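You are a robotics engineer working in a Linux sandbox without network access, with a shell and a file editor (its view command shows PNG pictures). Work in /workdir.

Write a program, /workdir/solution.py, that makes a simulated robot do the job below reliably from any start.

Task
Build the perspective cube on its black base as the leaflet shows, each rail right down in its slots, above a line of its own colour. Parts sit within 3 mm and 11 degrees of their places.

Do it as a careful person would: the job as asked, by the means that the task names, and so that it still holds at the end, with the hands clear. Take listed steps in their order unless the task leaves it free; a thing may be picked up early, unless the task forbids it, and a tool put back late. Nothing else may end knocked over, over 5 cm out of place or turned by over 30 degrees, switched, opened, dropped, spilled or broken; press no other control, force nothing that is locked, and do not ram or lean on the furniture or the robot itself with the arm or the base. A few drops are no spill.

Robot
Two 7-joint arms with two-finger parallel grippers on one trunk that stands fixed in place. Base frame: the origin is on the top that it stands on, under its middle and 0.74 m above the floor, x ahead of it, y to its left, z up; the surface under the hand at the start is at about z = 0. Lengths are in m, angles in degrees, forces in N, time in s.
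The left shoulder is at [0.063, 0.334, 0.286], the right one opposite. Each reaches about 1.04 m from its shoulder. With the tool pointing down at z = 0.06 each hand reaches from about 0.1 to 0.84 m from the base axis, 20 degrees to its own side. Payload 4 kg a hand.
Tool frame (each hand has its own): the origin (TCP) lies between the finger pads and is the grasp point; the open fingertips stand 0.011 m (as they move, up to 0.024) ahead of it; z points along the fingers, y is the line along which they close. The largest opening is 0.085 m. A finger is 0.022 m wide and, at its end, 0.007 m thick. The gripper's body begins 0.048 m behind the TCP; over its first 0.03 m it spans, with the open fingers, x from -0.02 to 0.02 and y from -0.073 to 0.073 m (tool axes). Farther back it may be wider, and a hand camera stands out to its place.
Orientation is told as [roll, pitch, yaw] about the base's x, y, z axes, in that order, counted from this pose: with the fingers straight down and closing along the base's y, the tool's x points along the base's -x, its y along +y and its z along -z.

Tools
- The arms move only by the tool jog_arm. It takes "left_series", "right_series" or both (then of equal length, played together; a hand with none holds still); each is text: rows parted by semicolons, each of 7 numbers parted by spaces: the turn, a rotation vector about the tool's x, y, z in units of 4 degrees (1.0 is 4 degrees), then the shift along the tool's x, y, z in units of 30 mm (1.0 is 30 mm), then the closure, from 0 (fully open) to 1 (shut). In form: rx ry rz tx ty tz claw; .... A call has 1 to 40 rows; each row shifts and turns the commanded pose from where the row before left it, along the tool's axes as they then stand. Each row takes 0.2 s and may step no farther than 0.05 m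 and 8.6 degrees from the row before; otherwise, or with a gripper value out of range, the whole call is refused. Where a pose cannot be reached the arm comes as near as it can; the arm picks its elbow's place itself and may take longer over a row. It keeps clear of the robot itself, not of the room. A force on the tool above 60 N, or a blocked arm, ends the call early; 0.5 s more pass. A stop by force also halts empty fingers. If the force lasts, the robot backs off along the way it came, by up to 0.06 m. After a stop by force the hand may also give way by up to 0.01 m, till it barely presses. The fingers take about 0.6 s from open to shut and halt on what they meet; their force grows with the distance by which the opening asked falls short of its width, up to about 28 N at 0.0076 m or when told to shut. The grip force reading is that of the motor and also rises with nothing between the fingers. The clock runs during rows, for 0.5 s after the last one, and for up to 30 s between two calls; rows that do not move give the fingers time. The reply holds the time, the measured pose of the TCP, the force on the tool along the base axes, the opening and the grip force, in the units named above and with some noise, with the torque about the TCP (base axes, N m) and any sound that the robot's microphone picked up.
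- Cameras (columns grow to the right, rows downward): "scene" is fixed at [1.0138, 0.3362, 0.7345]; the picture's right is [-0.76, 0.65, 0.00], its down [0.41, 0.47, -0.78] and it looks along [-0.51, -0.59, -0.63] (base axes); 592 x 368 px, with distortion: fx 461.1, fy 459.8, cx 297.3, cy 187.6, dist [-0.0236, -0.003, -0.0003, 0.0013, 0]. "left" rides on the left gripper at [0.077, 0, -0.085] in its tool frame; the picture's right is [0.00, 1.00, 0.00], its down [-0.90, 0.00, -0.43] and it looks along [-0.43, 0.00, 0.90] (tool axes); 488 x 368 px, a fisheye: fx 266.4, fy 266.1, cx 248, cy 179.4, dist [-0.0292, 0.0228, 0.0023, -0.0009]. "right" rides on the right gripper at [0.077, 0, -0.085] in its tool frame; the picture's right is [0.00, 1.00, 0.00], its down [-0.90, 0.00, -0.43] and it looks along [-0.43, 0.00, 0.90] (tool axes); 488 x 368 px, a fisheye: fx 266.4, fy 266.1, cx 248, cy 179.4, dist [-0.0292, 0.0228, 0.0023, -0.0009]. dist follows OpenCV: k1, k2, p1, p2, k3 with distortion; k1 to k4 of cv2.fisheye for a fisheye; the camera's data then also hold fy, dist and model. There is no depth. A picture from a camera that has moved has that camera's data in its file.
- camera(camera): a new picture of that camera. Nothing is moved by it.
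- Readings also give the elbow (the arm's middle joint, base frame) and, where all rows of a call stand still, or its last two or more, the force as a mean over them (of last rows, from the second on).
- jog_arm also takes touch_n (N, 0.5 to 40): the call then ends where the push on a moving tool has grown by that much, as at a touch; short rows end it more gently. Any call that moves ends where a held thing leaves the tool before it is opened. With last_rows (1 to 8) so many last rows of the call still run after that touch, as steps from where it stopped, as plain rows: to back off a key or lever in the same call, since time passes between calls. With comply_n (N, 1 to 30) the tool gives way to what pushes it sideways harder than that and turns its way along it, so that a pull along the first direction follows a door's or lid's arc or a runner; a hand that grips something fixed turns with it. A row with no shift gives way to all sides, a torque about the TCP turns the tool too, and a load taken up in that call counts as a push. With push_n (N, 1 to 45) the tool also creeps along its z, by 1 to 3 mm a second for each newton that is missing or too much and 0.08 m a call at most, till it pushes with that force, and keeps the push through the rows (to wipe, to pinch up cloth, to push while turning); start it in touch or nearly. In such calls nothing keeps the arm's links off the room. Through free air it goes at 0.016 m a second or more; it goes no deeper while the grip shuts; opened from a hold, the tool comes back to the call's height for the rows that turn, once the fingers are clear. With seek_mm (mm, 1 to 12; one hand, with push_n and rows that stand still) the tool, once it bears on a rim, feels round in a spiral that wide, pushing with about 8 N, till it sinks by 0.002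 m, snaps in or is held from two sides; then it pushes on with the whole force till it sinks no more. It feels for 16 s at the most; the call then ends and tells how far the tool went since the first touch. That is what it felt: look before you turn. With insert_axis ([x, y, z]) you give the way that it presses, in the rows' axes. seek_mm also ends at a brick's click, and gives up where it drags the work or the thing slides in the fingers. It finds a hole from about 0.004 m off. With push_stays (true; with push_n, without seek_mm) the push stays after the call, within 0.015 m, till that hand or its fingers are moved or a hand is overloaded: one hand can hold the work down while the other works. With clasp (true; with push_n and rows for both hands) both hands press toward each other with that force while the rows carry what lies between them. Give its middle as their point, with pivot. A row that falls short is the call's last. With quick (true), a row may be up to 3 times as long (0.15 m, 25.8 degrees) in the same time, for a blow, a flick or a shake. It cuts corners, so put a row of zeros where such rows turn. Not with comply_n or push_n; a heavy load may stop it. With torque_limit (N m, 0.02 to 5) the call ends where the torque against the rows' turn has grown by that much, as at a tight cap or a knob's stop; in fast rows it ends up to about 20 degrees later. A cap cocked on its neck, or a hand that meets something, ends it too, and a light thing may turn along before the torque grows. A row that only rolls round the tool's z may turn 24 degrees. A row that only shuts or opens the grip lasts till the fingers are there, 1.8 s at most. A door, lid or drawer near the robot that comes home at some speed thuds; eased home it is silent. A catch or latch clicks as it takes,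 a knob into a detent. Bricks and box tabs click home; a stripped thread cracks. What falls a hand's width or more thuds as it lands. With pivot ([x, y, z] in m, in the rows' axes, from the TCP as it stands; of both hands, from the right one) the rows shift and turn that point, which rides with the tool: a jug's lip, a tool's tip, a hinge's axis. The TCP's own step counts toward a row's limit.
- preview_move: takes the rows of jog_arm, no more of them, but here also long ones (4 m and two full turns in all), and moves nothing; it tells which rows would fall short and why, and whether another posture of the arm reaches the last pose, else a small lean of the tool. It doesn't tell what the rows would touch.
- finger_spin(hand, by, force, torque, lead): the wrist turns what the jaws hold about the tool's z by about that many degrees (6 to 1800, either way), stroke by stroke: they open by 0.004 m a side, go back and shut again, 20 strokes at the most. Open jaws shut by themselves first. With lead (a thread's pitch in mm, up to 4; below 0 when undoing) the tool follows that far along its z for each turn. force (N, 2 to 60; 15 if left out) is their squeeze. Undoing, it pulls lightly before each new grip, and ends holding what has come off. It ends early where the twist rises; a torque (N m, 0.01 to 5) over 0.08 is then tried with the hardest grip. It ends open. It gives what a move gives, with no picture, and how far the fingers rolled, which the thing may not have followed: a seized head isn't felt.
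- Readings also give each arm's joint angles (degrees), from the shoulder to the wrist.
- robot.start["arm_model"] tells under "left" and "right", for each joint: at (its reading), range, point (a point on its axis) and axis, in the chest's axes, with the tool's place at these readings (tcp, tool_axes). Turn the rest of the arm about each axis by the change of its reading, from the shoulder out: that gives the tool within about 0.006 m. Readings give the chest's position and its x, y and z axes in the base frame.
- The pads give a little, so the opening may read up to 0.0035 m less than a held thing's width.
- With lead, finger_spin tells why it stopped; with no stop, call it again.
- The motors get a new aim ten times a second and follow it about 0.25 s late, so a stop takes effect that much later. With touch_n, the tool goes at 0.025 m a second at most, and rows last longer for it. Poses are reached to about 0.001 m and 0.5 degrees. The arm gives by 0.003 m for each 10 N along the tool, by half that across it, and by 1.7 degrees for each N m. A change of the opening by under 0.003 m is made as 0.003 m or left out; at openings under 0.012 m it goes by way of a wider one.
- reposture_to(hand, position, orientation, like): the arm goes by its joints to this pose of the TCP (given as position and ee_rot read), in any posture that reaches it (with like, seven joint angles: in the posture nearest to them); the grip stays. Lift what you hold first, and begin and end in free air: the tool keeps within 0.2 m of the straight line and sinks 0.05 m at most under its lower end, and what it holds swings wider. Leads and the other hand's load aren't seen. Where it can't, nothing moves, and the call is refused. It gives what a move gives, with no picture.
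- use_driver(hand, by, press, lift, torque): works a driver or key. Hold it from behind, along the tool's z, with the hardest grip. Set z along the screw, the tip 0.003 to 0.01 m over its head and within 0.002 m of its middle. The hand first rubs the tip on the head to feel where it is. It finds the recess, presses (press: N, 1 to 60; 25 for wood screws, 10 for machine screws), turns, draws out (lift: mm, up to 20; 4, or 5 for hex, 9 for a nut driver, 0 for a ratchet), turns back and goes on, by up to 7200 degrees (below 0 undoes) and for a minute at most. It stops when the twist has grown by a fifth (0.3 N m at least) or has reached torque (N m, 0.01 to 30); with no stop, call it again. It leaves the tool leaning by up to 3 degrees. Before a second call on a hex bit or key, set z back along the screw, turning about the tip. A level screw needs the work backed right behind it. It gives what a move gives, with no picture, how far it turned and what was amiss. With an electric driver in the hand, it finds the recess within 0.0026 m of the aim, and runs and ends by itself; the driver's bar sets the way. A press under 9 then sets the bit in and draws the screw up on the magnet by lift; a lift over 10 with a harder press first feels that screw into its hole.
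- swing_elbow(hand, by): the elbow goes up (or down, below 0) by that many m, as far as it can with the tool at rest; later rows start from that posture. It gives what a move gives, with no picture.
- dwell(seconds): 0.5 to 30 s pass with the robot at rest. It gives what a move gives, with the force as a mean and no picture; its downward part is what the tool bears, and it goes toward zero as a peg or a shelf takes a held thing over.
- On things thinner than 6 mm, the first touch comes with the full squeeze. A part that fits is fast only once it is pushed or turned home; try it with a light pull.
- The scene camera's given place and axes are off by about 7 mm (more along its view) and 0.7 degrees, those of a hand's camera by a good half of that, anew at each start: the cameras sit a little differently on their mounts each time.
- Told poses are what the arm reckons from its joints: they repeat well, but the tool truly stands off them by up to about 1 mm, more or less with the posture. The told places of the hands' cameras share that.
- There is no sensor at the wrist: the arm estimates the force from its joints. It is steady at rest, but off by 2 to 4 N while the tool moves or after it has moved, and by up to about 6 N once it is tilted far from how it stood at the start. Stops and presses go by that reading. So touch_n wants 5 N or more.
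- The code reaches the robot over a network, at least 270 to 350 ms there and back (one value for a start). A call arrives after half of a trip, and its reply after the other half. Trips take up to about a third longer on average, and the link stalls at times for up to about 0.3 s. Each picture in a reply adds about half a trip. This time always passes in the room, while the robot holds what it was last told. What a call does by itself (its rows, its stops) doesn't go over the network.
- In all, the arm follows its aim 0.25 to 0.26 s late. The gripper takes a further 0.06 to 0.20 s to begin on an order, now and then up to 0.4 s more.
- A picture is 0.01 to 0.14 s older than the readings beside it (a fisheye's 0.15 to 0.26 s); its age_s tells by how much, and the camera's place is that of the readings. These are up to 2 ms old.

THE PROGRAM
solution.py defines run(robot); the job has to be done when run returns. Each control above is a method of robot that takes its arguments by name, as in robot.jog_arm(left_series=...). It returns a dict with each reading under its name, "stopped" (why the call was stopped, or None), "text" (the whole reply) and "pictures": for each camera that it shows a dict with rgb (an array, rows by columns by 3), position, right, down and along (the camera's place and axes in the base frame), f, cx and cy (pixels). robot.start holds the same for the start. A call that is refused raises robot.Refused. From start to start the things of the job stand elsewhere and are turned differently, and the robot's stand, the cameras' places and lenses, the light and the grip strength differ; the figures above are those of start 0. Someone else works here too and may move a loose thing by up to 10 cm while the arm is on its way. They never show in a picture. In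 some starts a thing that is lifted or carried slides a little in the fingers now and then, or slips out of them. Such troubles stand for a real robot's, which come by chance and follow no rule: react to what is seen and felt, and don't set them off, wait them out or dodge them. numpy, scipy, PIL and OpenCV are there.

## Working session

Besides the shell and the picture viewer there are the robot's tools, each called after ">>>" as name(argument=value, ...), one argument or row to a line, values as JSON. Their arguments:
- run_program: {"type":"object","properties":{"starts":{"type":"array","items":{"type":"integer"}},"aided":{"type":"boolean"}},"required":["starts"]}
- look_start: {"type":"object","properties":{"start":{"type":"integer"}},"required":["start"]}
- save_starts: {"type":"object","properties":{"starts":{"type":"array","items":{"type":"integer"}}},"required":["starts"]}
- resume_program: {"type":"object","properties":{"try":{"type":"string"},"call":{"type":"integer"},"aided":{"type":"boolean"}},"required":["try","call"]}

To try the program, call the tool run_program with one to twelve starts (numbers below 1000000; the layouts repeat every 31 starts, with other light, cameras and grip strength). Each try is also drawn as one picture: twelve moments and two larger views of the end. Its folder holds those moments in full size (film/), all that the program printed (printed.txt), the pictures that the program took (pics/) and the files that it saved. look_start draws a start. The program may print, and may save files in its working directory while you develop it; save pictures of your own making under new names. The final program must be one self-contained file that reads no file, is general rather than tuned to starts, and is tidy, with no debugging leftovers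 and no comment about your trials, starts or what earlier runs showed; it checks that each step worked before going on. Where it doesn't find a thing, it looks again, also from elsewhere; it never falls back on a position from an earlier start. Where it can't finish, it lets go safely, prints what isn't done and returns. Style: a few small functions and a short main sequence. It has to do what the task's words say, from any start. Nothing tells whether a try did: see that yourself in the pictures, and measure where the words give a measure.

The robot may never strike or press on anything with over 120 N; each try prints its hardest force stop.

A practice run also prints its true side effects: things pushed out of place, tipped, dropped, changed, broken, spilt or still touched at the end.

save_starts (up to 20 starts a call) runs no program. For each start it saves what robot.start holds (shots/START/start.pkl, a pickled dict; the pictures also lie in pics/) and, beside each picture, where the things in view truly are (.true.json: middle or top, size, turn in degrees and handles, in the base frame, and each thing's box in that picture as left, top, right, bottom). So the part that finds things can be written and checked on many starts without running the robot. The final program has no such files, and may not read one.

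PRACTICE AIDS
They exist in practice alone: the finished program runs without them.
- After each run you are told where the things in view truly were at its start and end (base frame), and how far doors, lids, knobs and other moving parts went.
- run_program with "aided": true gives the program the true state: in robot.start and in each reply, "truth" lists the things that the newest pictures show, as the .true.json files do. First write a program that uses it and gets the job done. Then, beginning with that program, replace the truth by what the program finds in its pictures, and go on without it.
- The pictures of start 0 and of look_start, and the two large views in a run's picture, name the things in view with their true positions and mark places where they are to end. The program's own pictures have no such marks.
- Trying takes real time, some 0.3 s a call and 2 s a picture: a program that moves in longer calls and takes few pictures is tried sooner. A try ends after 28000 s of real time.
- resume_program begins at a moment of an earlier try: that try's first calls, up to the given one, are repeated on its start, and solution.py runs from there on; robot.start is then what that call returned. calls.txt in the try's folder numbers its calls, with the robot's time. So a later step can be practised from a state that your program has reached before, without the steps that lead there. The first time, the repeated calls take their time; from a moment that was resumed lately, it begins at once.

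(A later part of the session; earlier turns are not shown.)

View /workdir/v/a.png

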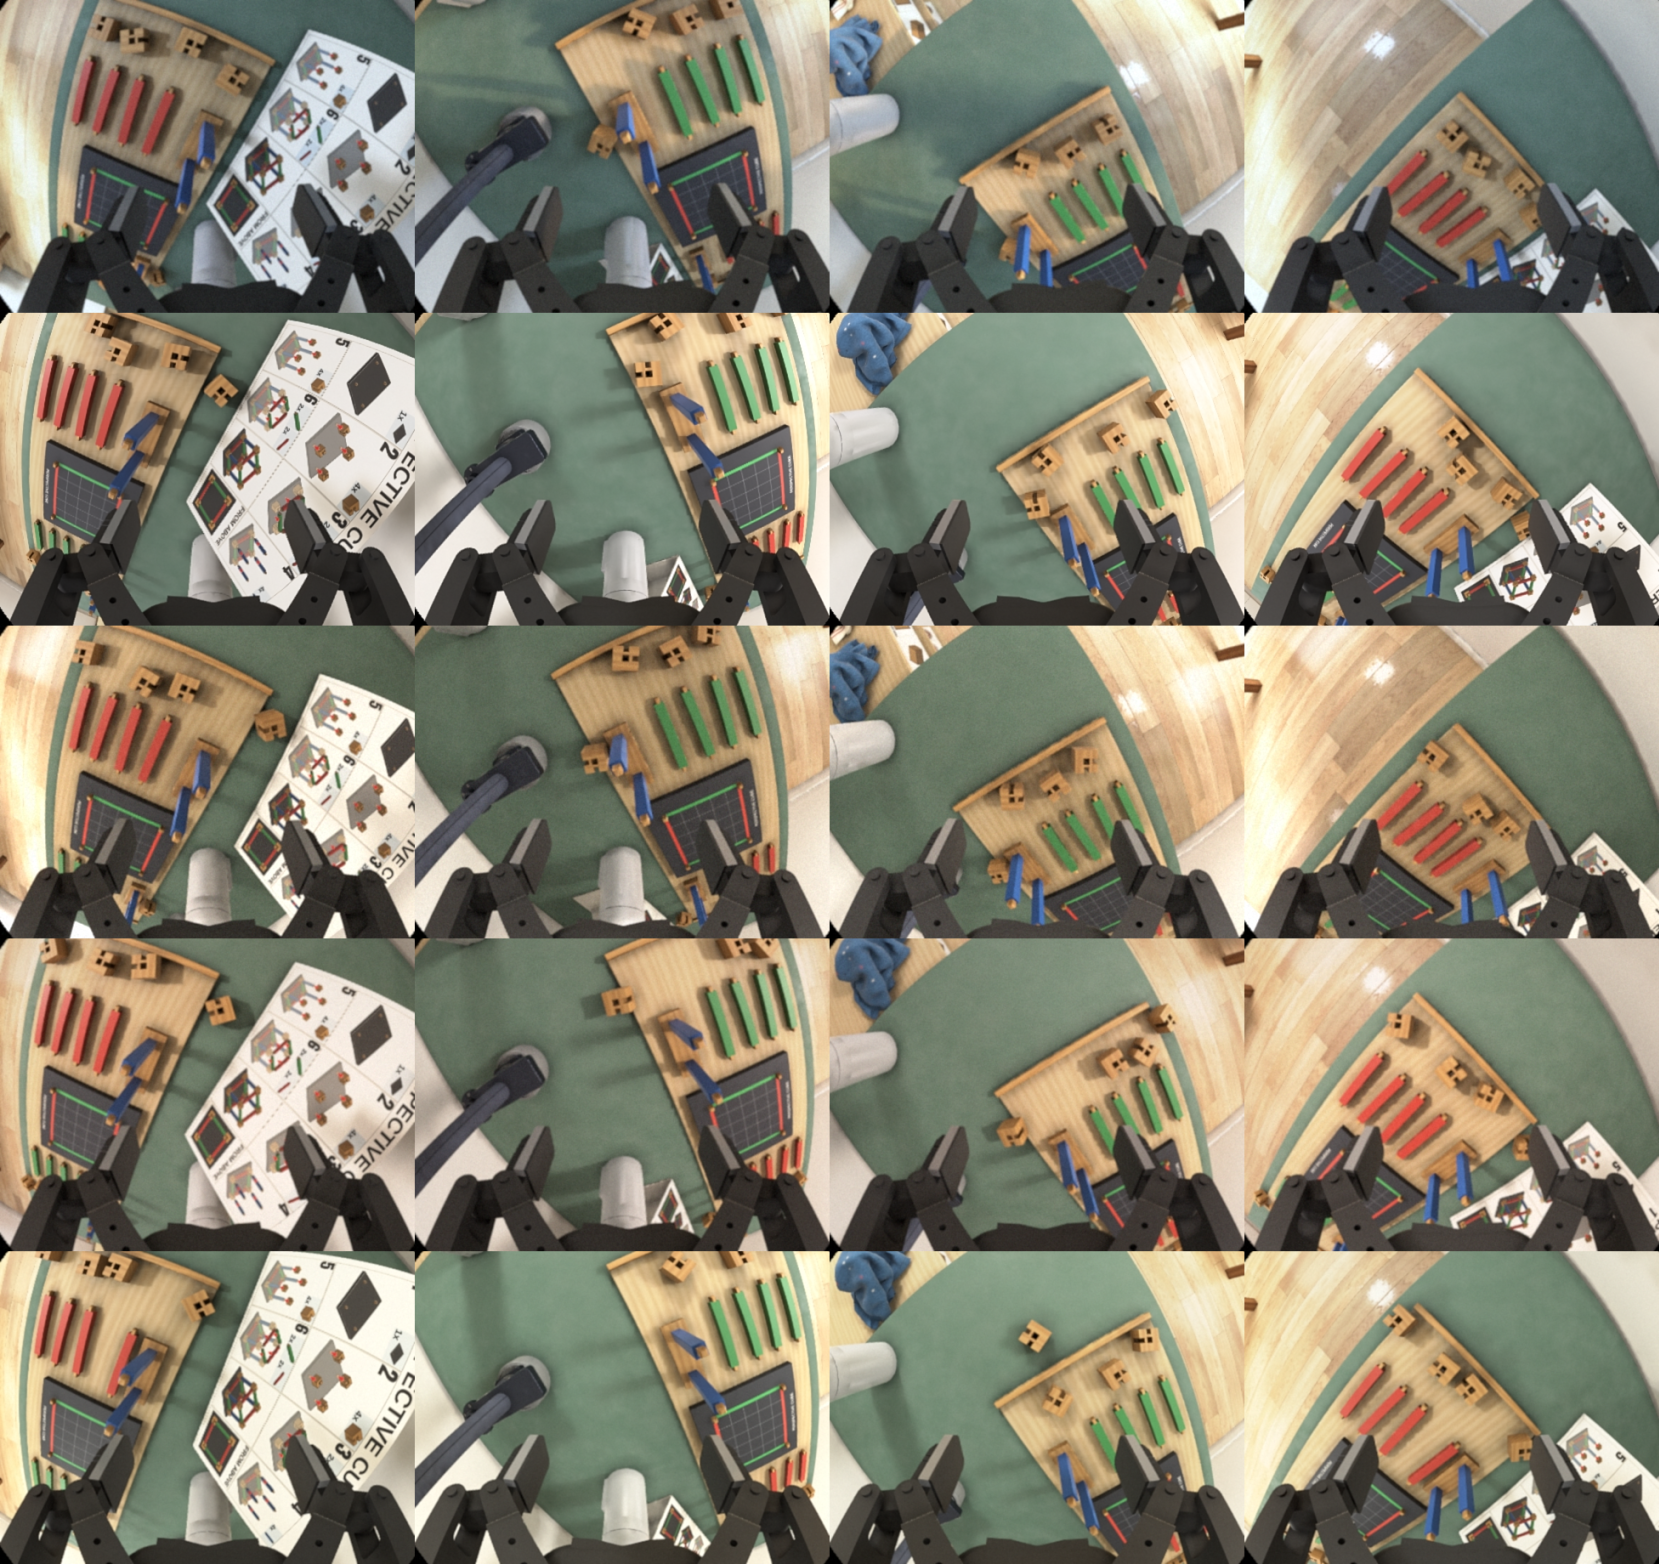

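```bash
cd /workdir && ls -la . src runs && cat src/10_geom.py src/20_hand.py
```

```text
.:
total 84
drwxr-xr-x  8 agent agent 4096 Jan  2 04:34 .
drwxr-xr-x 22 root  root  4096 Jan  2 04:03 ..
-rw-r--r--  1 agent agent  650 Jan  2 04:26 cal0.pkl
-rw-r--r--  1 agent agent 2854 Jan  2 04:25 cal0.py
-rw-r--r--  1 agent agent 5808 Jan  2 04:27 dims.py
-rw-r--r--  1 agent agent 1600 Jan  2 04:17 lib0.py
-rw-r--r--  1 agent agent  732 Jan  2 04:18 mont.py
drwxr-xr-x  2 agent agent 4096 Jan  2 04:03 pics
drwxr-xr-x 17 agent agent 4096 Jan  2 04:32 runs
drwxr-xr-x 33 agent agent 4096 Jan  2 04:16 shots
-rw-r--r--  1 agent agent 5643 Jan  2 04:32 solution.py
drwxr-xr-x  2 agent agent 4096 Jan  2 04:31 src
drwxr-xr-x  3 agent agent 4096 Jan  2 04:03 start0
-rw-r--r--  1 agent agent  795 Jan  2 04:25 t1.py
-rw-r--r--  1 agent agent 2073 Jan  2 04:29 t2.py
-rw-r--r--  1 agent agent  527 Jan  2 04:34 t3.py
drwxr-xr-x  2 agent agent 4096 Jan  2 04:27 v
-rw-r--r--  1 agent agent 1290 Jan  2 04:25 vis0.py

runs:
total 68
drwxr-xr-x 17 agent agent 4096 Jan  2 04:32 .
drwxr-xr-x  8 agent agent 4096 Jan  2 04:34 ..
drwxr-xr-x  4 agent agent 4096 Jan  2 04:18 003_start0
drwxr-xr-x  4 agent agent 4096 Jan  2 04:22 004_start0
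drwxr-xr-x  4 agent agent 4096 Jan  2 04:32 005_start1
drwxr-xr-x  4 agent agent 4096 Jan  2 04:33 006_start10
drwxr-xr-x  4 agent agent 4096 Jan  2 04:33 006_start12
drwxr-xr-x  4 agent agent 4096 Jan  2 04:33 006_start13
drwxr-xr-x  4 agent agent 4096 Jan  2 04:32 006_start15
drwxr-xr-x  4 agent agent 4096 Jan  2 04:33 006_start19
drwxr-xr-x  4 agent agent 4096 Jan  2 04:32 006_start26
drwxr-xr-x  4 agent agent 4096 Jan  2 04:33 006_start27
drwxr-xr-x  4 agent agent 4096 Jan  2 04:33 006_start29
drwxr-xr-x  4 agent agent 4096 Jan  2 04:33 006_start3
drwxr-xr-x  4 agent agent 4096 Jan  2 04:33 006_start30
drwxr-xr-x  4 agent agent 4096 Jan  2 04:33 006_start5
drwxr-xr-x  4 agent agent 4096 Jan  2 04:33 006_start7

src:
total 16
drwxr-xr-x 2 agent agent 4096 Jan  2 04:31 .
drwxr-xr-x 8 agent agent 4096 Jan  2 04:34 ..
-rw-r--r-- 1 agent agent 1492 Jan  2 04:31 10_geom.py
-rw-r--r-- 1 agent agent 3150 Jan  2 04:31 20_hand.py
"""Builds the perspective cube with the right arm, guided by that arm's hand camera.

Poses are 4 x 4 matrices in the base frame; lengths are in m and angles in degrees.
"""
from dataclasses import dataclass, field
from itertools import product

import cv2
import numpy as np
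from scipy import ndimage
from scipy.spatial.transform import Rotation

MM = 0.001
inv = np.linalg.inv
norm = np.linalg.norm


class Setback(Exception):
    """A step did not work; the caller may look again and retry."""


# ---------------------------------------------------------------- poses

def shift(x=0.0, y=0.0, z=0.0):
    pose = np.eye(4)
    pose[:3, 3] = x, y, z
    return pose


def turn(x=0.0, y=0.0, z=0.0):
    """The turn by a rotation vector."""
    pose = np.eye(4)
    pose[:3, :3] = cv2.Rodrigues(np.radians([x, y, z]))[0]
    return pose


def twist(six):
    return shift(*six[:3]) @ turn(*six[3:])


def rotvec(pose):
    return Rotation.from_matrix(pose[:3, :3]).as_rotvec(degrees=True)


def apply(pose, points):
    return np.asarray(points) @ pose[:3, :3].T + pose[:3, 3]


def gap(a, b):
    """Distance and angle between two poses."""
    return norm(a[:3, 3] - b[:3, 3]), norm(rotvec(inv(a) @ b))


def heading(pose):
    """The yaw of a pose, told by its y axis."""
    return np.degrees(np.arctan2(-pose[0, 1], pose[1, 1]))


def lean(axis):
    """The angle between a unit vector and the vertical."""
    return np.degrees(np.arccos(np.clip(axis[2], -1, 1)))


DOWN = turn(y=180)


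# ---------------------------------------------------------------- the arm

class Hand:
    """One arm. It moves in arcs about its shoulder, so the wrist never winds up."""

    OPEN = 0.0853

    def __init__(self, robot, side):
        self.robot, self.side, self.opening = robot, side, self.OPEN
        joints = np.array(robot.start["arm_model"][side]["point"]) + robot.start["chest position"]
        self.shoulder = joints[1]
        self.read(robot.start)

    def read(self, reply):
        self.pose = shift(*reply[self.side + "_position"])
        self.pose[:3, :3] = Rotation.from_euler("xyz", reply[self.side + "_ee_rot"], degrees=True).as_matrix()
        self.pose = self.pose @ DOWN
        self.width = reply[self.side + "_width"]
        self.force = np.array(reply[self.side + "_contact_force"])
        self.elbow = np.array(reply[self.side + "_elbow"])
        self.stopped = reply["stopped"]

    def to_polar(self, pose):
        """Bearing and distance from the shoulder, height, wrist turn (0 to 360) and tilt."""
        x, y = pose[:2, 3] - self.shoulder[:2]
        bearing, yaw = np.degrees(np.arctan2(y, x)), heading(pose)
        return np.r_[bearing, np.hypot(x, y), pose[2, 3], (yaw - bearing) % 360, rotvec(turn(z=-yaw) @ pose @ DOWN)]

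    def from_polar(self, bearing, distance, height, wrist=180.0, *tilt):
        return (shift(*self.shoulder[:2], height) @ turn(z=bearing) @ shift(distance)
                @ turn(z=wrist) @ turn(*tilt) @ DOWN)

    def path(self, start, end, pace=1.0):
        """Poses from start to end, one for each row; they slow down toward the end."""
        a, b = self.to_polar(start), self.to_polar(end)
        b[3] += 360 * round((a[3] - b[3]) / 360) * (gap(start, end)[1] < 20)
        coarse = [self.from_polar(*(a + s * (b - a))) for s in np.linspace(0, 1, 9)]
        rows = 8 * max(max(d / (0.047 * pace), t / (8.2 * pace)) for d, t in map(gap, coarse, coarse[1:]))
        left = [r for r in np.r_[0, 0.12, 0.5 + np.arange(rows)] if r < rows - 0.05 or r == 0]
        return [self.from_polar(*(b + r / max(rows, 1e-6) * (a - b))) for r in left[::-1]]

    def rows(self, poses):
        steps = [inv(a) @ b for a, b in zip([self.pose] + poses, poses)]
        claw = 1 - self.opening / self.OPEN
        return [" ".join("%.5f" % v for v in (*rotvec(s) / 4, *s[:3, 3] / 0.03, claw)) for s in steps]

    def play(self, poses, **options):
        rows = self.rows(poses)
        for first in range(0, len(rows), 40):
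            self.read(self.robot.jog_arm(**{self.side + "_series": ";".join(rows[first:first + 40])}, **options))
            if self.stopped:
                break

    def move(self, *goals, pace=1.0):
        """Moves through free air and checks that it got there."""
        self.play([p for a, b in zip((self.pose,) + goals, goals) for p in self.path(a, b, pace)])
        distance, angle = gap(self.pose, goals[-1])
        if self.stopped or distance > 6 * MM or angle > 3:
            raise Setback("the arm did not get there: %s" % self.stopped)

    def set_opening(self, opening):
        self.opening = opening
        self.play([self.pose] * 2)
```

```bash
cd /workdir && cat vis0.py cal0.py dims.py mont.py; sed -n '/def run/,$p' solution.py
```

```text
import numpy as np, cv2, pickle
from scipy.spatial.transform import Rotation as Rot
from scipy.optimize import least_squares
from scipy.ndimage import map_coordinates
R0=np.diag([-1.,1,-1])
def pose(p=(0,0,0),R=np.eye(3)):
    T=np.eye(4); T[:3,:3]=R; T[:3,3]=p; return T
def inv(T): return np.linalg.inv(T)
def twist(v): return pose(v[:3],Rot.from_rotvec(v[3:6]).as_matrix())
def ap(T,P): return np.asarray(P)@T[:3,:3].T+T[:3,3]
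def campose(pic):
    R=Rot.from_matrix(np.array([pic['right'],pic['down'],pic['along']]).T).as_matrix(); return pose(pic['position'],R)
def toolpose(r,side='right'):
    return pose(r[side+'_position'],Rot.from_euler('xyz',r[side+'_ee_rot'],degrees=True).as_matrix()@R0)
def proj(pic,Q,intr=np.zeros(5)):
    r=np.hypot(Q[...,0],Q[...,1])+1e-12; t=np.arctan2(r,Q[...,2]); k=np.array(pic['dist'],float); t2=t*t
    td=t*(1+t2*(k[0]+intr[4]+t2*(k[1]+t2*(k[2]+t2*k[3]))))/r
    return np.stack([pic['cx']+intr[2]+(pic['f']+intr[0])*td*Q[...,0],pic['cy']+intr[3]+(pic['fy']+intr[1])*td*Q[...,1]],-1)
def samp(img,uv):
    return np.stack([map_coordinates(img[...,c],[uv[...,1],uv[...,0]],order=1,mode='nearest') for c in range(img.shape[2])],-1)
def fingermask(uv):
    u=np.abs(uv[...,0]-248); v=uv[...,1]
    return ((v>222)&(u>75)&(u<125+(v-222)*1.5))|(v>335)
from vis0 import *
import sys
log=pickle.load(open('runs/004_start0/log.pkl','rb'))
st=log[0][1]
M0=inv(toolpose(st))@campose(st['pictures']['right'])


pics=[r['pictures']['right'] for n,r in log[1:] if n=='cal']
tools=[campose(p)@inv(M0) for p in pics]
def model(S,w):
    P=[];D=[];K=[]
    s=np.linspace(-.42,.42,36)
    for ax in (0,1):
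        for i in range(6):
            o=(i/5-.5)*S
            for k,dw in ([(0,0)] if 0<i<5 else [(1,-w/2),(-1,w/2)]):
                for t in s:
                    if min(abs(t-np.array([-.3,-.1,.1,.3])))<0.02: continue
                    p=[0,0,0];p[ax]=o+dw;p[1-ax]=t*S;d=[0,0,0];d[ax]=1
                    P.append(p);D.append(d);K.append(k)
    return np.array(P),np.array(D,float),np.array(K)
def unpack(x):
    return M0@twist(x[:6]), pose(x[6:9],Rot.from_rotvec([x[9],x[10],x[11]]).as_matrix()), x[12],x[13], x[14:19]
x=np.r_[np.zeros(6),0.39,-0.267,0.025,0,0,0,0.17,0.007,np.zeros(5)]
free_intr=int(sys.argv[1]); pv=int(sys.argv[2])
x=np.r_[x,np.zeros(3*len(pics))]
for it,rng in enumerate([9,6,4,2.5,2.5]):
    M,B,S,w,I=unpack(x); P,D,K=model(S,w); obs=[]
    for j,(pic,T) in enumerate(zip(pics,tools)):
        T=pose(x[19+3*j:22+3*j])@T
        C=inv(T@M)@B; uv=proj(pic,ap(C,P),I); tn=proj(pic,ap(C,P+1e-3*D[:,[1,0,2]]),I)-uv; nn=proj(pic,ap(C,P+1e-3*D),I)-uv
        n=np.stack([-tn[:,1],tn[:,0]],1); n/=np.linalg.norm(n,axis=1)[:,None]; n*=np.sign((n*nn).sum(1))[:,None]
        ok=(uv[:,0]>8)&(uv[:,0]<480)&(uv[:,1]>8)&(uv[:,1]<360)&~fingermask(uv)
        o=np.arange(-rng,rng+.01,.25); img=cv2.GaussianBlur(pic['rgb'].astype(np.float32),(0,0),.6).mean(2,keepdims=True)
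        f=lambda d: samp(img,uv[:,None]+(o+d)[None,:,None]*n[:,None])[...,0]
        resp=np.where(K[:,None]==0,f(0)-(f(1.5)+f(-1.5))/2,(f(.75)-f(-.75))*K[:,None])
        b=resp[:,1:-1].argmax(1)+1; r=np.arange(len(b)); a0,a1,a2=resp[r,b-1],resp[r,b],resp[r,b+1]
        d=o[b]+.25*np.clip((a0-a2)/(2*(a0-2*a1+a2)-1e-9),-1,1); ok&=a1>4
        obs.append((ok,uv+d[:,None]*n,n))
    def res(x,pr=True):
        M,B,S,w,I=unpack(x); P,D,K=model(S,w); out=[]
        for j,(pic,T,(ok,q,n)) in enumerate(zip(pics,tools,obs)):
            T=pose(x[19+3*j:22+3*j])@T
            out.append(((proj(pic,ap(inv(T@M)@B,P[ok]),I)-q[ok])*n[ok]).sum(1))
        if not pr: return out
        return np.concatenate(out+[x[14:19]*(0.01 if free_intr else 1e3),x[19:]*(1e3 if pv else 1e6)])
    x=least_squares(res,x,loss='soft_l1',f_scale=.5,x_scale='jac',max_nfev=15).x
    r=res(x,False)
    if it==4: print(it,'rms',np.round([np.sqrt(np.mean(a**2)) for a in r],2))
M,B,S,w,I=unpack(x)
print('mount',np.round(M[:3,3]*1e3,2),np.round(np.degrees(x[3:6]),2),'base',np.round(x[6:9]*1e3,2),np.round(np.degrees(x[9:12]),2),S,w,np.round(I,3))
print(np.round(x[19:].reshape(-1,3)*1e3,2).T)
pickle.dump((M0,M,B,S,w),open('cal0.pkl','wb'))
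from vis0 import *
import sys
M0,M,B,S,w=pickle.load(open('cal0.pkl','rb'))
GAM=float(sys.argv[1])
def loop(P): return [(P[i],P[(i+1)%len(P)]) for i in range(len(P))]
def sq(h,z,g=None):
    g=h if g is None else g
    return [(h,g,z),(-h,g,z),(-h,-g,z),(h,-g,z)]
def join(a,b): return list(zip(a,b))
def hidden(P,eye,half,c=(0,0,0)):
    d=eye-P; d[np.abs(d)<1e-9]=1e-9
    t1=(np.array(c)-half-P)/d; t2=(np.array(c)+half-P)/d
    lo=np.minimum(t1,t2).max(1); hi=np.maximum(t1,t2).min(1)
    return (hi>np.maximum(lo,0))&(lo<1)
def block(d):
    h,hole,sw,sd,sz=d
    top=[(h,-h,h),(h,-sw,h),(sd,-sw,h),(sd,sw,h),(h,sw,h),(h,h,h),(sw,h,h),(sw,sd,h),(-sw,sd,h),(-sw,h,h),(-h,h,h),(-h,-h,h)]
    E=loop(top)+loop(sq(hole,h))+loop(sq(h,-h))+join(sq(h,h),sq(h,-h))
    E+=loop([(h,-sw,h),(h,-sw,sz),(h,sw,sz),(h,sw,h)])[:3]+loop([(-sw,h,h),(-sw,h,sz),(sw,h,sz),(sw,h,h)])[:3]
    return np.array(E),[((0,0,0),np.full(3,h-.3))]
def rail(d):
    L,h,tl,tw,th=d
    E=loop(sq(L,h,h))+loop(sq(L,-h,h))+join(sq(L,h,h),sq(L,-h,h))
    for s in (1,-1): E+=loop([(s*L,tw,th),(s*tl,tw,th),(s*tl,-tw,th),(s*L,-tw,th)])[:3]
    return np.array(E),[((0,0,0),np.array([L,h,h])-.3),((0,0,0),np.array([tl,tw,th])-.3)]
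def post(d):
    L,h,tw,t1,tc,t2=d
    E=loop(sq(h,0))+loop(sq(h,-L))+join(sq(h,0),sq(h,-L))+join(sq(tw,0),sq(tw,t1))+loop(sq(tw,0))+loop(sq(tc,t2))
    return np.array(E),[((0,0,-L/2),np.array([h,h,L/2])-.3),((0,0,0),np.array([tw,tw,t1])-.3)]
def peg(d):
    tw,t1,tc,t2=d
    E=join(sq(tw,0),sq(tw,t1))+loop(sq(tw,0))+loop(sq(tc,t2))+loop(sq(tw,t1))
    return np.array(E),[((0,0,0),np.array([tw,tw,t1])-.1)]
def fit(fn,d0,objs,pics,name,zfree=1e-3,rngs=(5,3,2,1.5,1.5),zoom=5,half=45):
    E,_=fn(d0); n=np.maximum(2,(np.linalg.norm(E[:,1]-E[:,0],axis=1)/2).astype(int))
    idx=np.repeat(np.arange(len(E)),n); fr=np.concatenate([(np.arange(k)+1)/(k+1) for k in n])[:,None]
    def pts(d):
        E,bx=fn(d); t=E[idx,1]-E[idx,0]; return E[idx,0]+fr*t,t/np.linalg.norm(t,axis=1)[:,None],bx
    nd=len(d0); x=np.r_[d0,np.zeros(4*len(objs)+3*len(pics))]
    def TT(x,k,j):
        v=x[nd+4*k:nd+4*k+4]; e=x[nd+4*len(objs)+3*j:][:3]
        return inv(pose(e*1e-3)@campose(pics[j])@inv(M0)@M)@objs[k]@twist(np.r_[v[:3]*1e-3,0,0,v[3]*.01])
    for rng in rngs:
        P,T,bx=pts(x[:nd]); obs=[]
        for j,pic in enumerate(pics):
            img=cv2.GaussianBlur((pic['rgb'].astype(np.float32)/255)**GAM*255,(0,0),.5)
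            for k in range(len(objs)):
                C=TT(x,k,j); uv=proj(pic,ap(C,P*1e-3)); tn=proj(pic,ap(C,(P+T)*1e-3))-uv
                nn=np.stack([-tn[:,1],tn[:,0]],1); nn/=np.linalg.norm(nn,axis=1)[:,None]
                ok=(uv[:,0]>8)&(uv[:,0]<480)&(uv[:,1]>8)&(uv[:,1]<360)&~fingermask(uv)
                for c,hf in bx: ok&=~hidden(P,inv(C)[:3,3]*1e3,hf,c)
                o=np.arange(-rng,rng+.01,.25); f=lambda d: samp(img,uv[:,None]+(o+d)[None,:,None]*nn[:,None])
                resp=np.linalg.norm(f(.6)-f(-.6),axis=2)
                b=resp.argmax(1); ok&=(b>0)&(b<len(o)-1); b=b.clip(1,len(o)-2); r=np.arange(len(b)); a0,a1,a2=resp[r,b-1],resp[r,b],resp[r,b+1]
                dd=o[b]+.25*np.clip((a0-a2)/(2*(a0-2*a1+a2)-1e-9),-1,1); ok&=a1>8
                if ok.sum()>15: obs.append((j,k,ok,uv+dd[:,None]*nn,nn))
        def res(x):
            P,_,_=pts(x[:nd])
            return np.concatenate([((proj(pics[j],ap(TT(x,k,j),P[ok]*1e-3))-q[ok])*nn[ok]).sum(1) for j,k,ok,q,nn in obs]+[x[nd+4*len(objs):]*2,(x[:nd]-d0)*.1,x[nd+2:nd+4*len(objs):4]*zfree])
        s=least_squares(res,x,loss='cauchy',f_scale=.5,max_nfev=10); x=s.x
    print(name,np.round(x[:nd],2),'med',np.median(np.abs(s.fun)).round(2))
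    for k in range(len(objs)): print('   ',np.round(objs[k][:3,3]*1e3+objs[k][:3,:3]@x[nd+4*k:nd+4*k+3],2),np.round(np.degrees(x[nd+4*k+3]*.01),2))
    tiles=[]
    P,_,_=pts(x[:nd])
    for j,k,ok,q,nn in obs[:12]:
        uv=proj(pics[j],ap(TT(x,k,j),P[ok]*1e-3)); c=uv.mean(0)-half
        A=np.array([[zoom,0,-c[0]*zoom],[0,zoom,-c[1]*zoom]],float); im=cv2.warpAffine(pics[j]['rgb'][...,::-1].copy(),A,(int(2*half*zoom),)*2,flags=cv2.INTER_CUBIC)
        for p in (uv-c)*zoom: cv2.circle(im,(int(round(p[0])),int(round(p[1]))),1,(255,255,0),-1)
        tiles.append(im)
    while len(tiles)%4: tiles.append(tiles[0]*0)
    cv2.imwrite(f'v/{name}.png',np.vstack([np.hstack(tiles[i:i+4]) for i in range(0,len(tiles),4)]))
Z=lambda a: Rot.from_euler('z',a,degrees=True).as_matrix()
l3=dict((n,r['pictures']['right']) for n,r in pickle.load(open('runs/003_start0/log.pkl','rb')))
l4=pickle.load(open('runs/004_start0/log.pkl','rb'))[1:]
g=lambda name:[r['pictures']['right'] for n,r in l4 if n==name]
fit(block,[20,6,4.5,10,-8],[pose((.535,-.632,.029),Z(-90)),pose((.461,-.653,.029),Z(112)),pose((.391,-.653,.029),Z(42))],[l3[k] for k in('block','block2','block3','rails2')]+g('rail')[:1],'block',zoom=3.5,half=60)
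fit(rail,[64,9,74,4,5],[pose((.49,-.502,.018),Z(-92)),pose((.435,-.502,.018),Z(-88))],[l3[k] for k in('rails','rails2')]+g('rail'),'rail',zoom=2,half=115)
fit(peg,[5.5,11,4,14],[B@pose((sx*.085,sy*.085,0)) for sx in(-1,1) for sy in(-1,1)],[l3['peg']]+g('cal')[7:],'peg',zfree=3,rngs=(2,1.5,1,1,1),zoom=8,half=22)
# triangulate post tops
def ray(pic,u,v):
    x=np.array([(u-pic['cx'])/pic['f'],(v-pic['cy'])/pic['fy']]); t=np.linalg.norm(x); t0=t
    for _ in range(8): t=t0/(1+pic['dist'][0]*t*t+pic['dist'][1]*t**4)
    C=campose(pic)@inv(M0)@M; return C[:3,3],C[:3,:3]@np.r_[np.sin(t)*x/t0,np.cos(t)]
def tri(rs):
    A=sum(np.eye(3)-np.outer(d,d) for o,d in rs); return np.linalg.solve(A,sum((np.eye(3)-np.outer(d,d))@o for o,d in rs))
P=g('post'); t=tri([ray(P[0],238,146),ray(P[2],237,136),ray(P[4],241,129),ray(P[3],253,151)]); print(t)
fit(post,[130,9,5.5,11,4,14],[pose(t-[0,0,.013]),pose(t+[0,.08,-.013])],P,'post',zoom=4,half=55)
import cv2,sys,numpy as np
# usage: mont.py out scale cols files...
out,sc,cols=sys.argv[1],float(sys.argv[2]),int(sys.argv[3])
ims=[]
for f in sys.argv[4:]:
    crop=None
    if ':' in f: f,c=f.split(':'); crop=list(map(int,c.split(',')))
    im=cv2.imread(f)
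    if crop: im=im[crop[1]:crop[3],crop[0]:crop[2]]
    im=cv2.resize(im,None,fx=sc,fy=sc,interpolation=cv2.INTER_CUBIC)
    cv2.putText(im,f.split('/')[-1][:-4],(3,14),0,0.5,(0,255,255),1); ims.append(im)
h=max(i.shape[0] for i in ims); w=max(i.shape[1] for i in ims)
ims=[cv2.copyMakeBorder(i,0,h-i.shape[0],0,w-i.shape[1],0) for i in ims]
while len(ims)%cols: ims.append(ims[0]*0)
cv2.imwrite(out,np.vstack([np.hstack(ims[k:k+cols]) for k in range(0,len(ims),cols)]))
def run(robot):
    h=Hand(robot,'right'); l=Hand(robot,'left'); log=[]
    def snap(n):
        r=robot.camera(camera='right'); log.append((n,r['pictures']['right'],h.pose.copy(),r.get('truth')))
    def mv(*g):
        h.move(*g)
    l.move(shift(z=0.4-l.pose[2,3])@l.pose,l.from_polar(15,0.36,0.4,60))
    mv(shift(z=0.32-h.pose[2,3])@h.pose)
    for b in (-64,-32,0,32,64):
        mv(h.from_polar(b,0.34,0.32,180)); snap('survey')
    for b in (58,32,6,-20,-44):
        mv(h.from_polar(b,0.53,0.32,180,0,10,0)); snap('survey')
    rails=[t['centre'] for t in robot.start['truth'] if t['name']=='green rail']
    C=np.array([max(r[0] for r in rails)-0.155,rails[0][1]-0.235,0.026])
    for yaw,pitch,z in [(60,0,.2),(130,-18,.14),(180,0,.1),(230,-18,.14),(300,0,.2)]:
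        T=shift(C[0],C[1],z)@turn(z=yaw)@turn(y=pitch)@DOWN@shift(-0.025)
        if yaw==60: mv(shift(z=0.32-z)@T,T)
        else: mv(T)
        snap('cal')
    pickle.dump((log,robot.start),open('log.pkl','wb'))
```

View /workdir/start0/pics/000_scene.png

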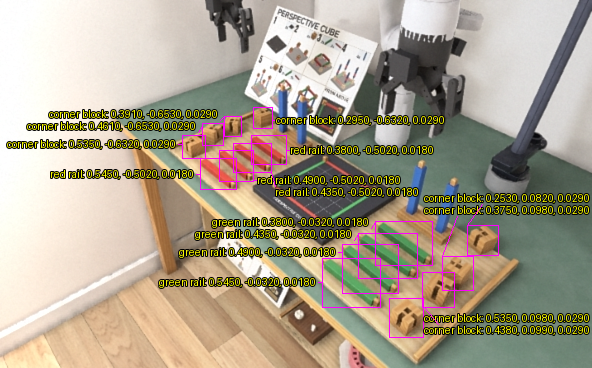

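```bash
cd /workdir && ls runs/006_start3/pics | head -40; python3 mont.py v/a.png 0.8 4 $(ls runs/006_start3/pics/*right.png | tail -15)
```

```text
000_left.json
000_left.png
000_right.json
000_right.png
000_scene.json
000_scene.png
005_right.json
005_right.png
008_right.json
008_right.png
010_right.json
010_right.png
013_right.json
013_right.png
015_right.json
015_right.png
017_right.json
017_right.png
020_right.json
020_right.png
023_right.json
023_right.png
025_right.json
025_right.png
028_right.json
028_right.png
030_right.json
030_right.png
033_right.json
033_right.png
036_right.json
036_right.png
038_right.json
038_right.png
041_right.json
041_right.png
```

View /workdir/v/a.png

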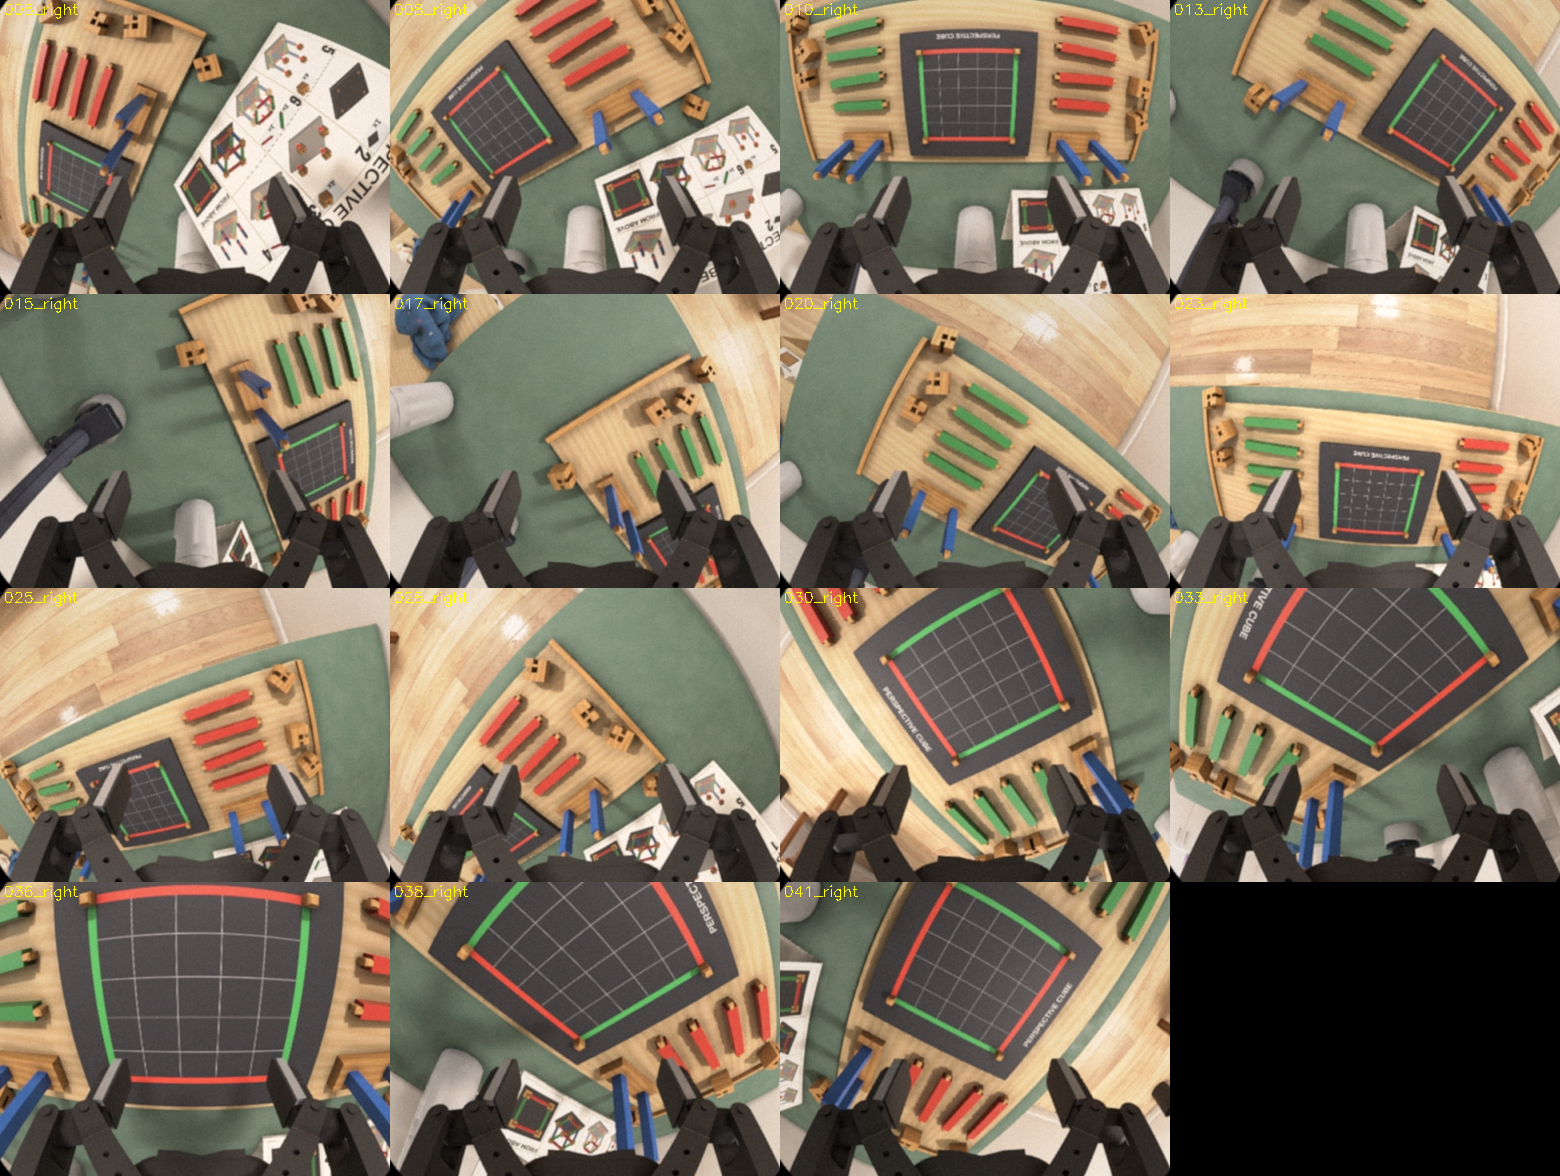

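```bash
cd /workdir && ls runs/003_start0/pics runs/004_start0/pics | grep png | tr '\n' ' '; python3 - <<'E'
import pickle,cv2,numpy as np
l3=dict((n,r['pictures']['right']) for n,r in pickle.load(open('runs/003_start0/log.pkl','rb')))
print(l3.keys())
l4=pickle.load(open('runs/004_start0/log.pkl','rb'))[1:]
print([n for n,r in l4])
ims=[l3['block']['rgb'],l3['block2']['rgb'],l3['rails2']['rgb'],l3['peg']['rgb']]+[r['pictures']['right']['rgb'] for n,r in l4 if n=='post'][:2]
ims=[cv2.resize(i[...,::-1],None,fx=1.25,fy=1.25,interpolation=cv2.INTER_CUBIC) for i in ims]
cv2.imwrite('v/a.png',np.vstack([np.hstack(ims[:3]),np.hstack(ims[3:])]))
E
```

```text
000_left.png 000_right.png 000_scene.png 002_right.png 004_right.png 007_right.png 011_right.png 013_right.png 015_right.png 018_right.png 020_right.png 024_right.png 032_right.png 034_right.png 000_left.png 000_right.png 000_scene.png 005_right.png 007_right.png 010_right.png 012_right.png 015_right.png 017_right.png 020_right.png 022_right.png 025_right.png 027_right.png 030_right.png 032_right.png 035_right.png 075_right.png 078_right.png 080_right.png 082_right.png 086_right.png 089_right.png 091_right.png 094_right.png 097_right.png 100_right.png 103_right.png 106_right.png 108_right.png 110_right.png 112_right.png 114_right.png 117_right.png 120_right.png 122_right.png 125_right.png 127_right.png 129_right.png 131_right.png 133_right.png 136_right.png 138_right.png 140_right.png 142_right.png dict_keys(['base', 'base2', 'peg', 'rails', 'rails2', 'block', 'block2', 'block3', 'posts', 'leaf', 'leaf2'])
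['cal', 'cal', 'cal', 'cal', 'cal', 'cal', 'cal', 'cal', 'cal', 'cal', 'cal', 'cal', 'cal', 'survey', 'survey', 'survey', 'survey', 'post', 'post', 'post', 'post', 'post', 'rail', 'rail', 'rail', 'block', 'block', 'block', 'block', 'block', 'claw', 'claw', 'claw', 'claw', 'claw', 'claw', 'claw', 'claw', 'claw', 'claw', 'claw']
```

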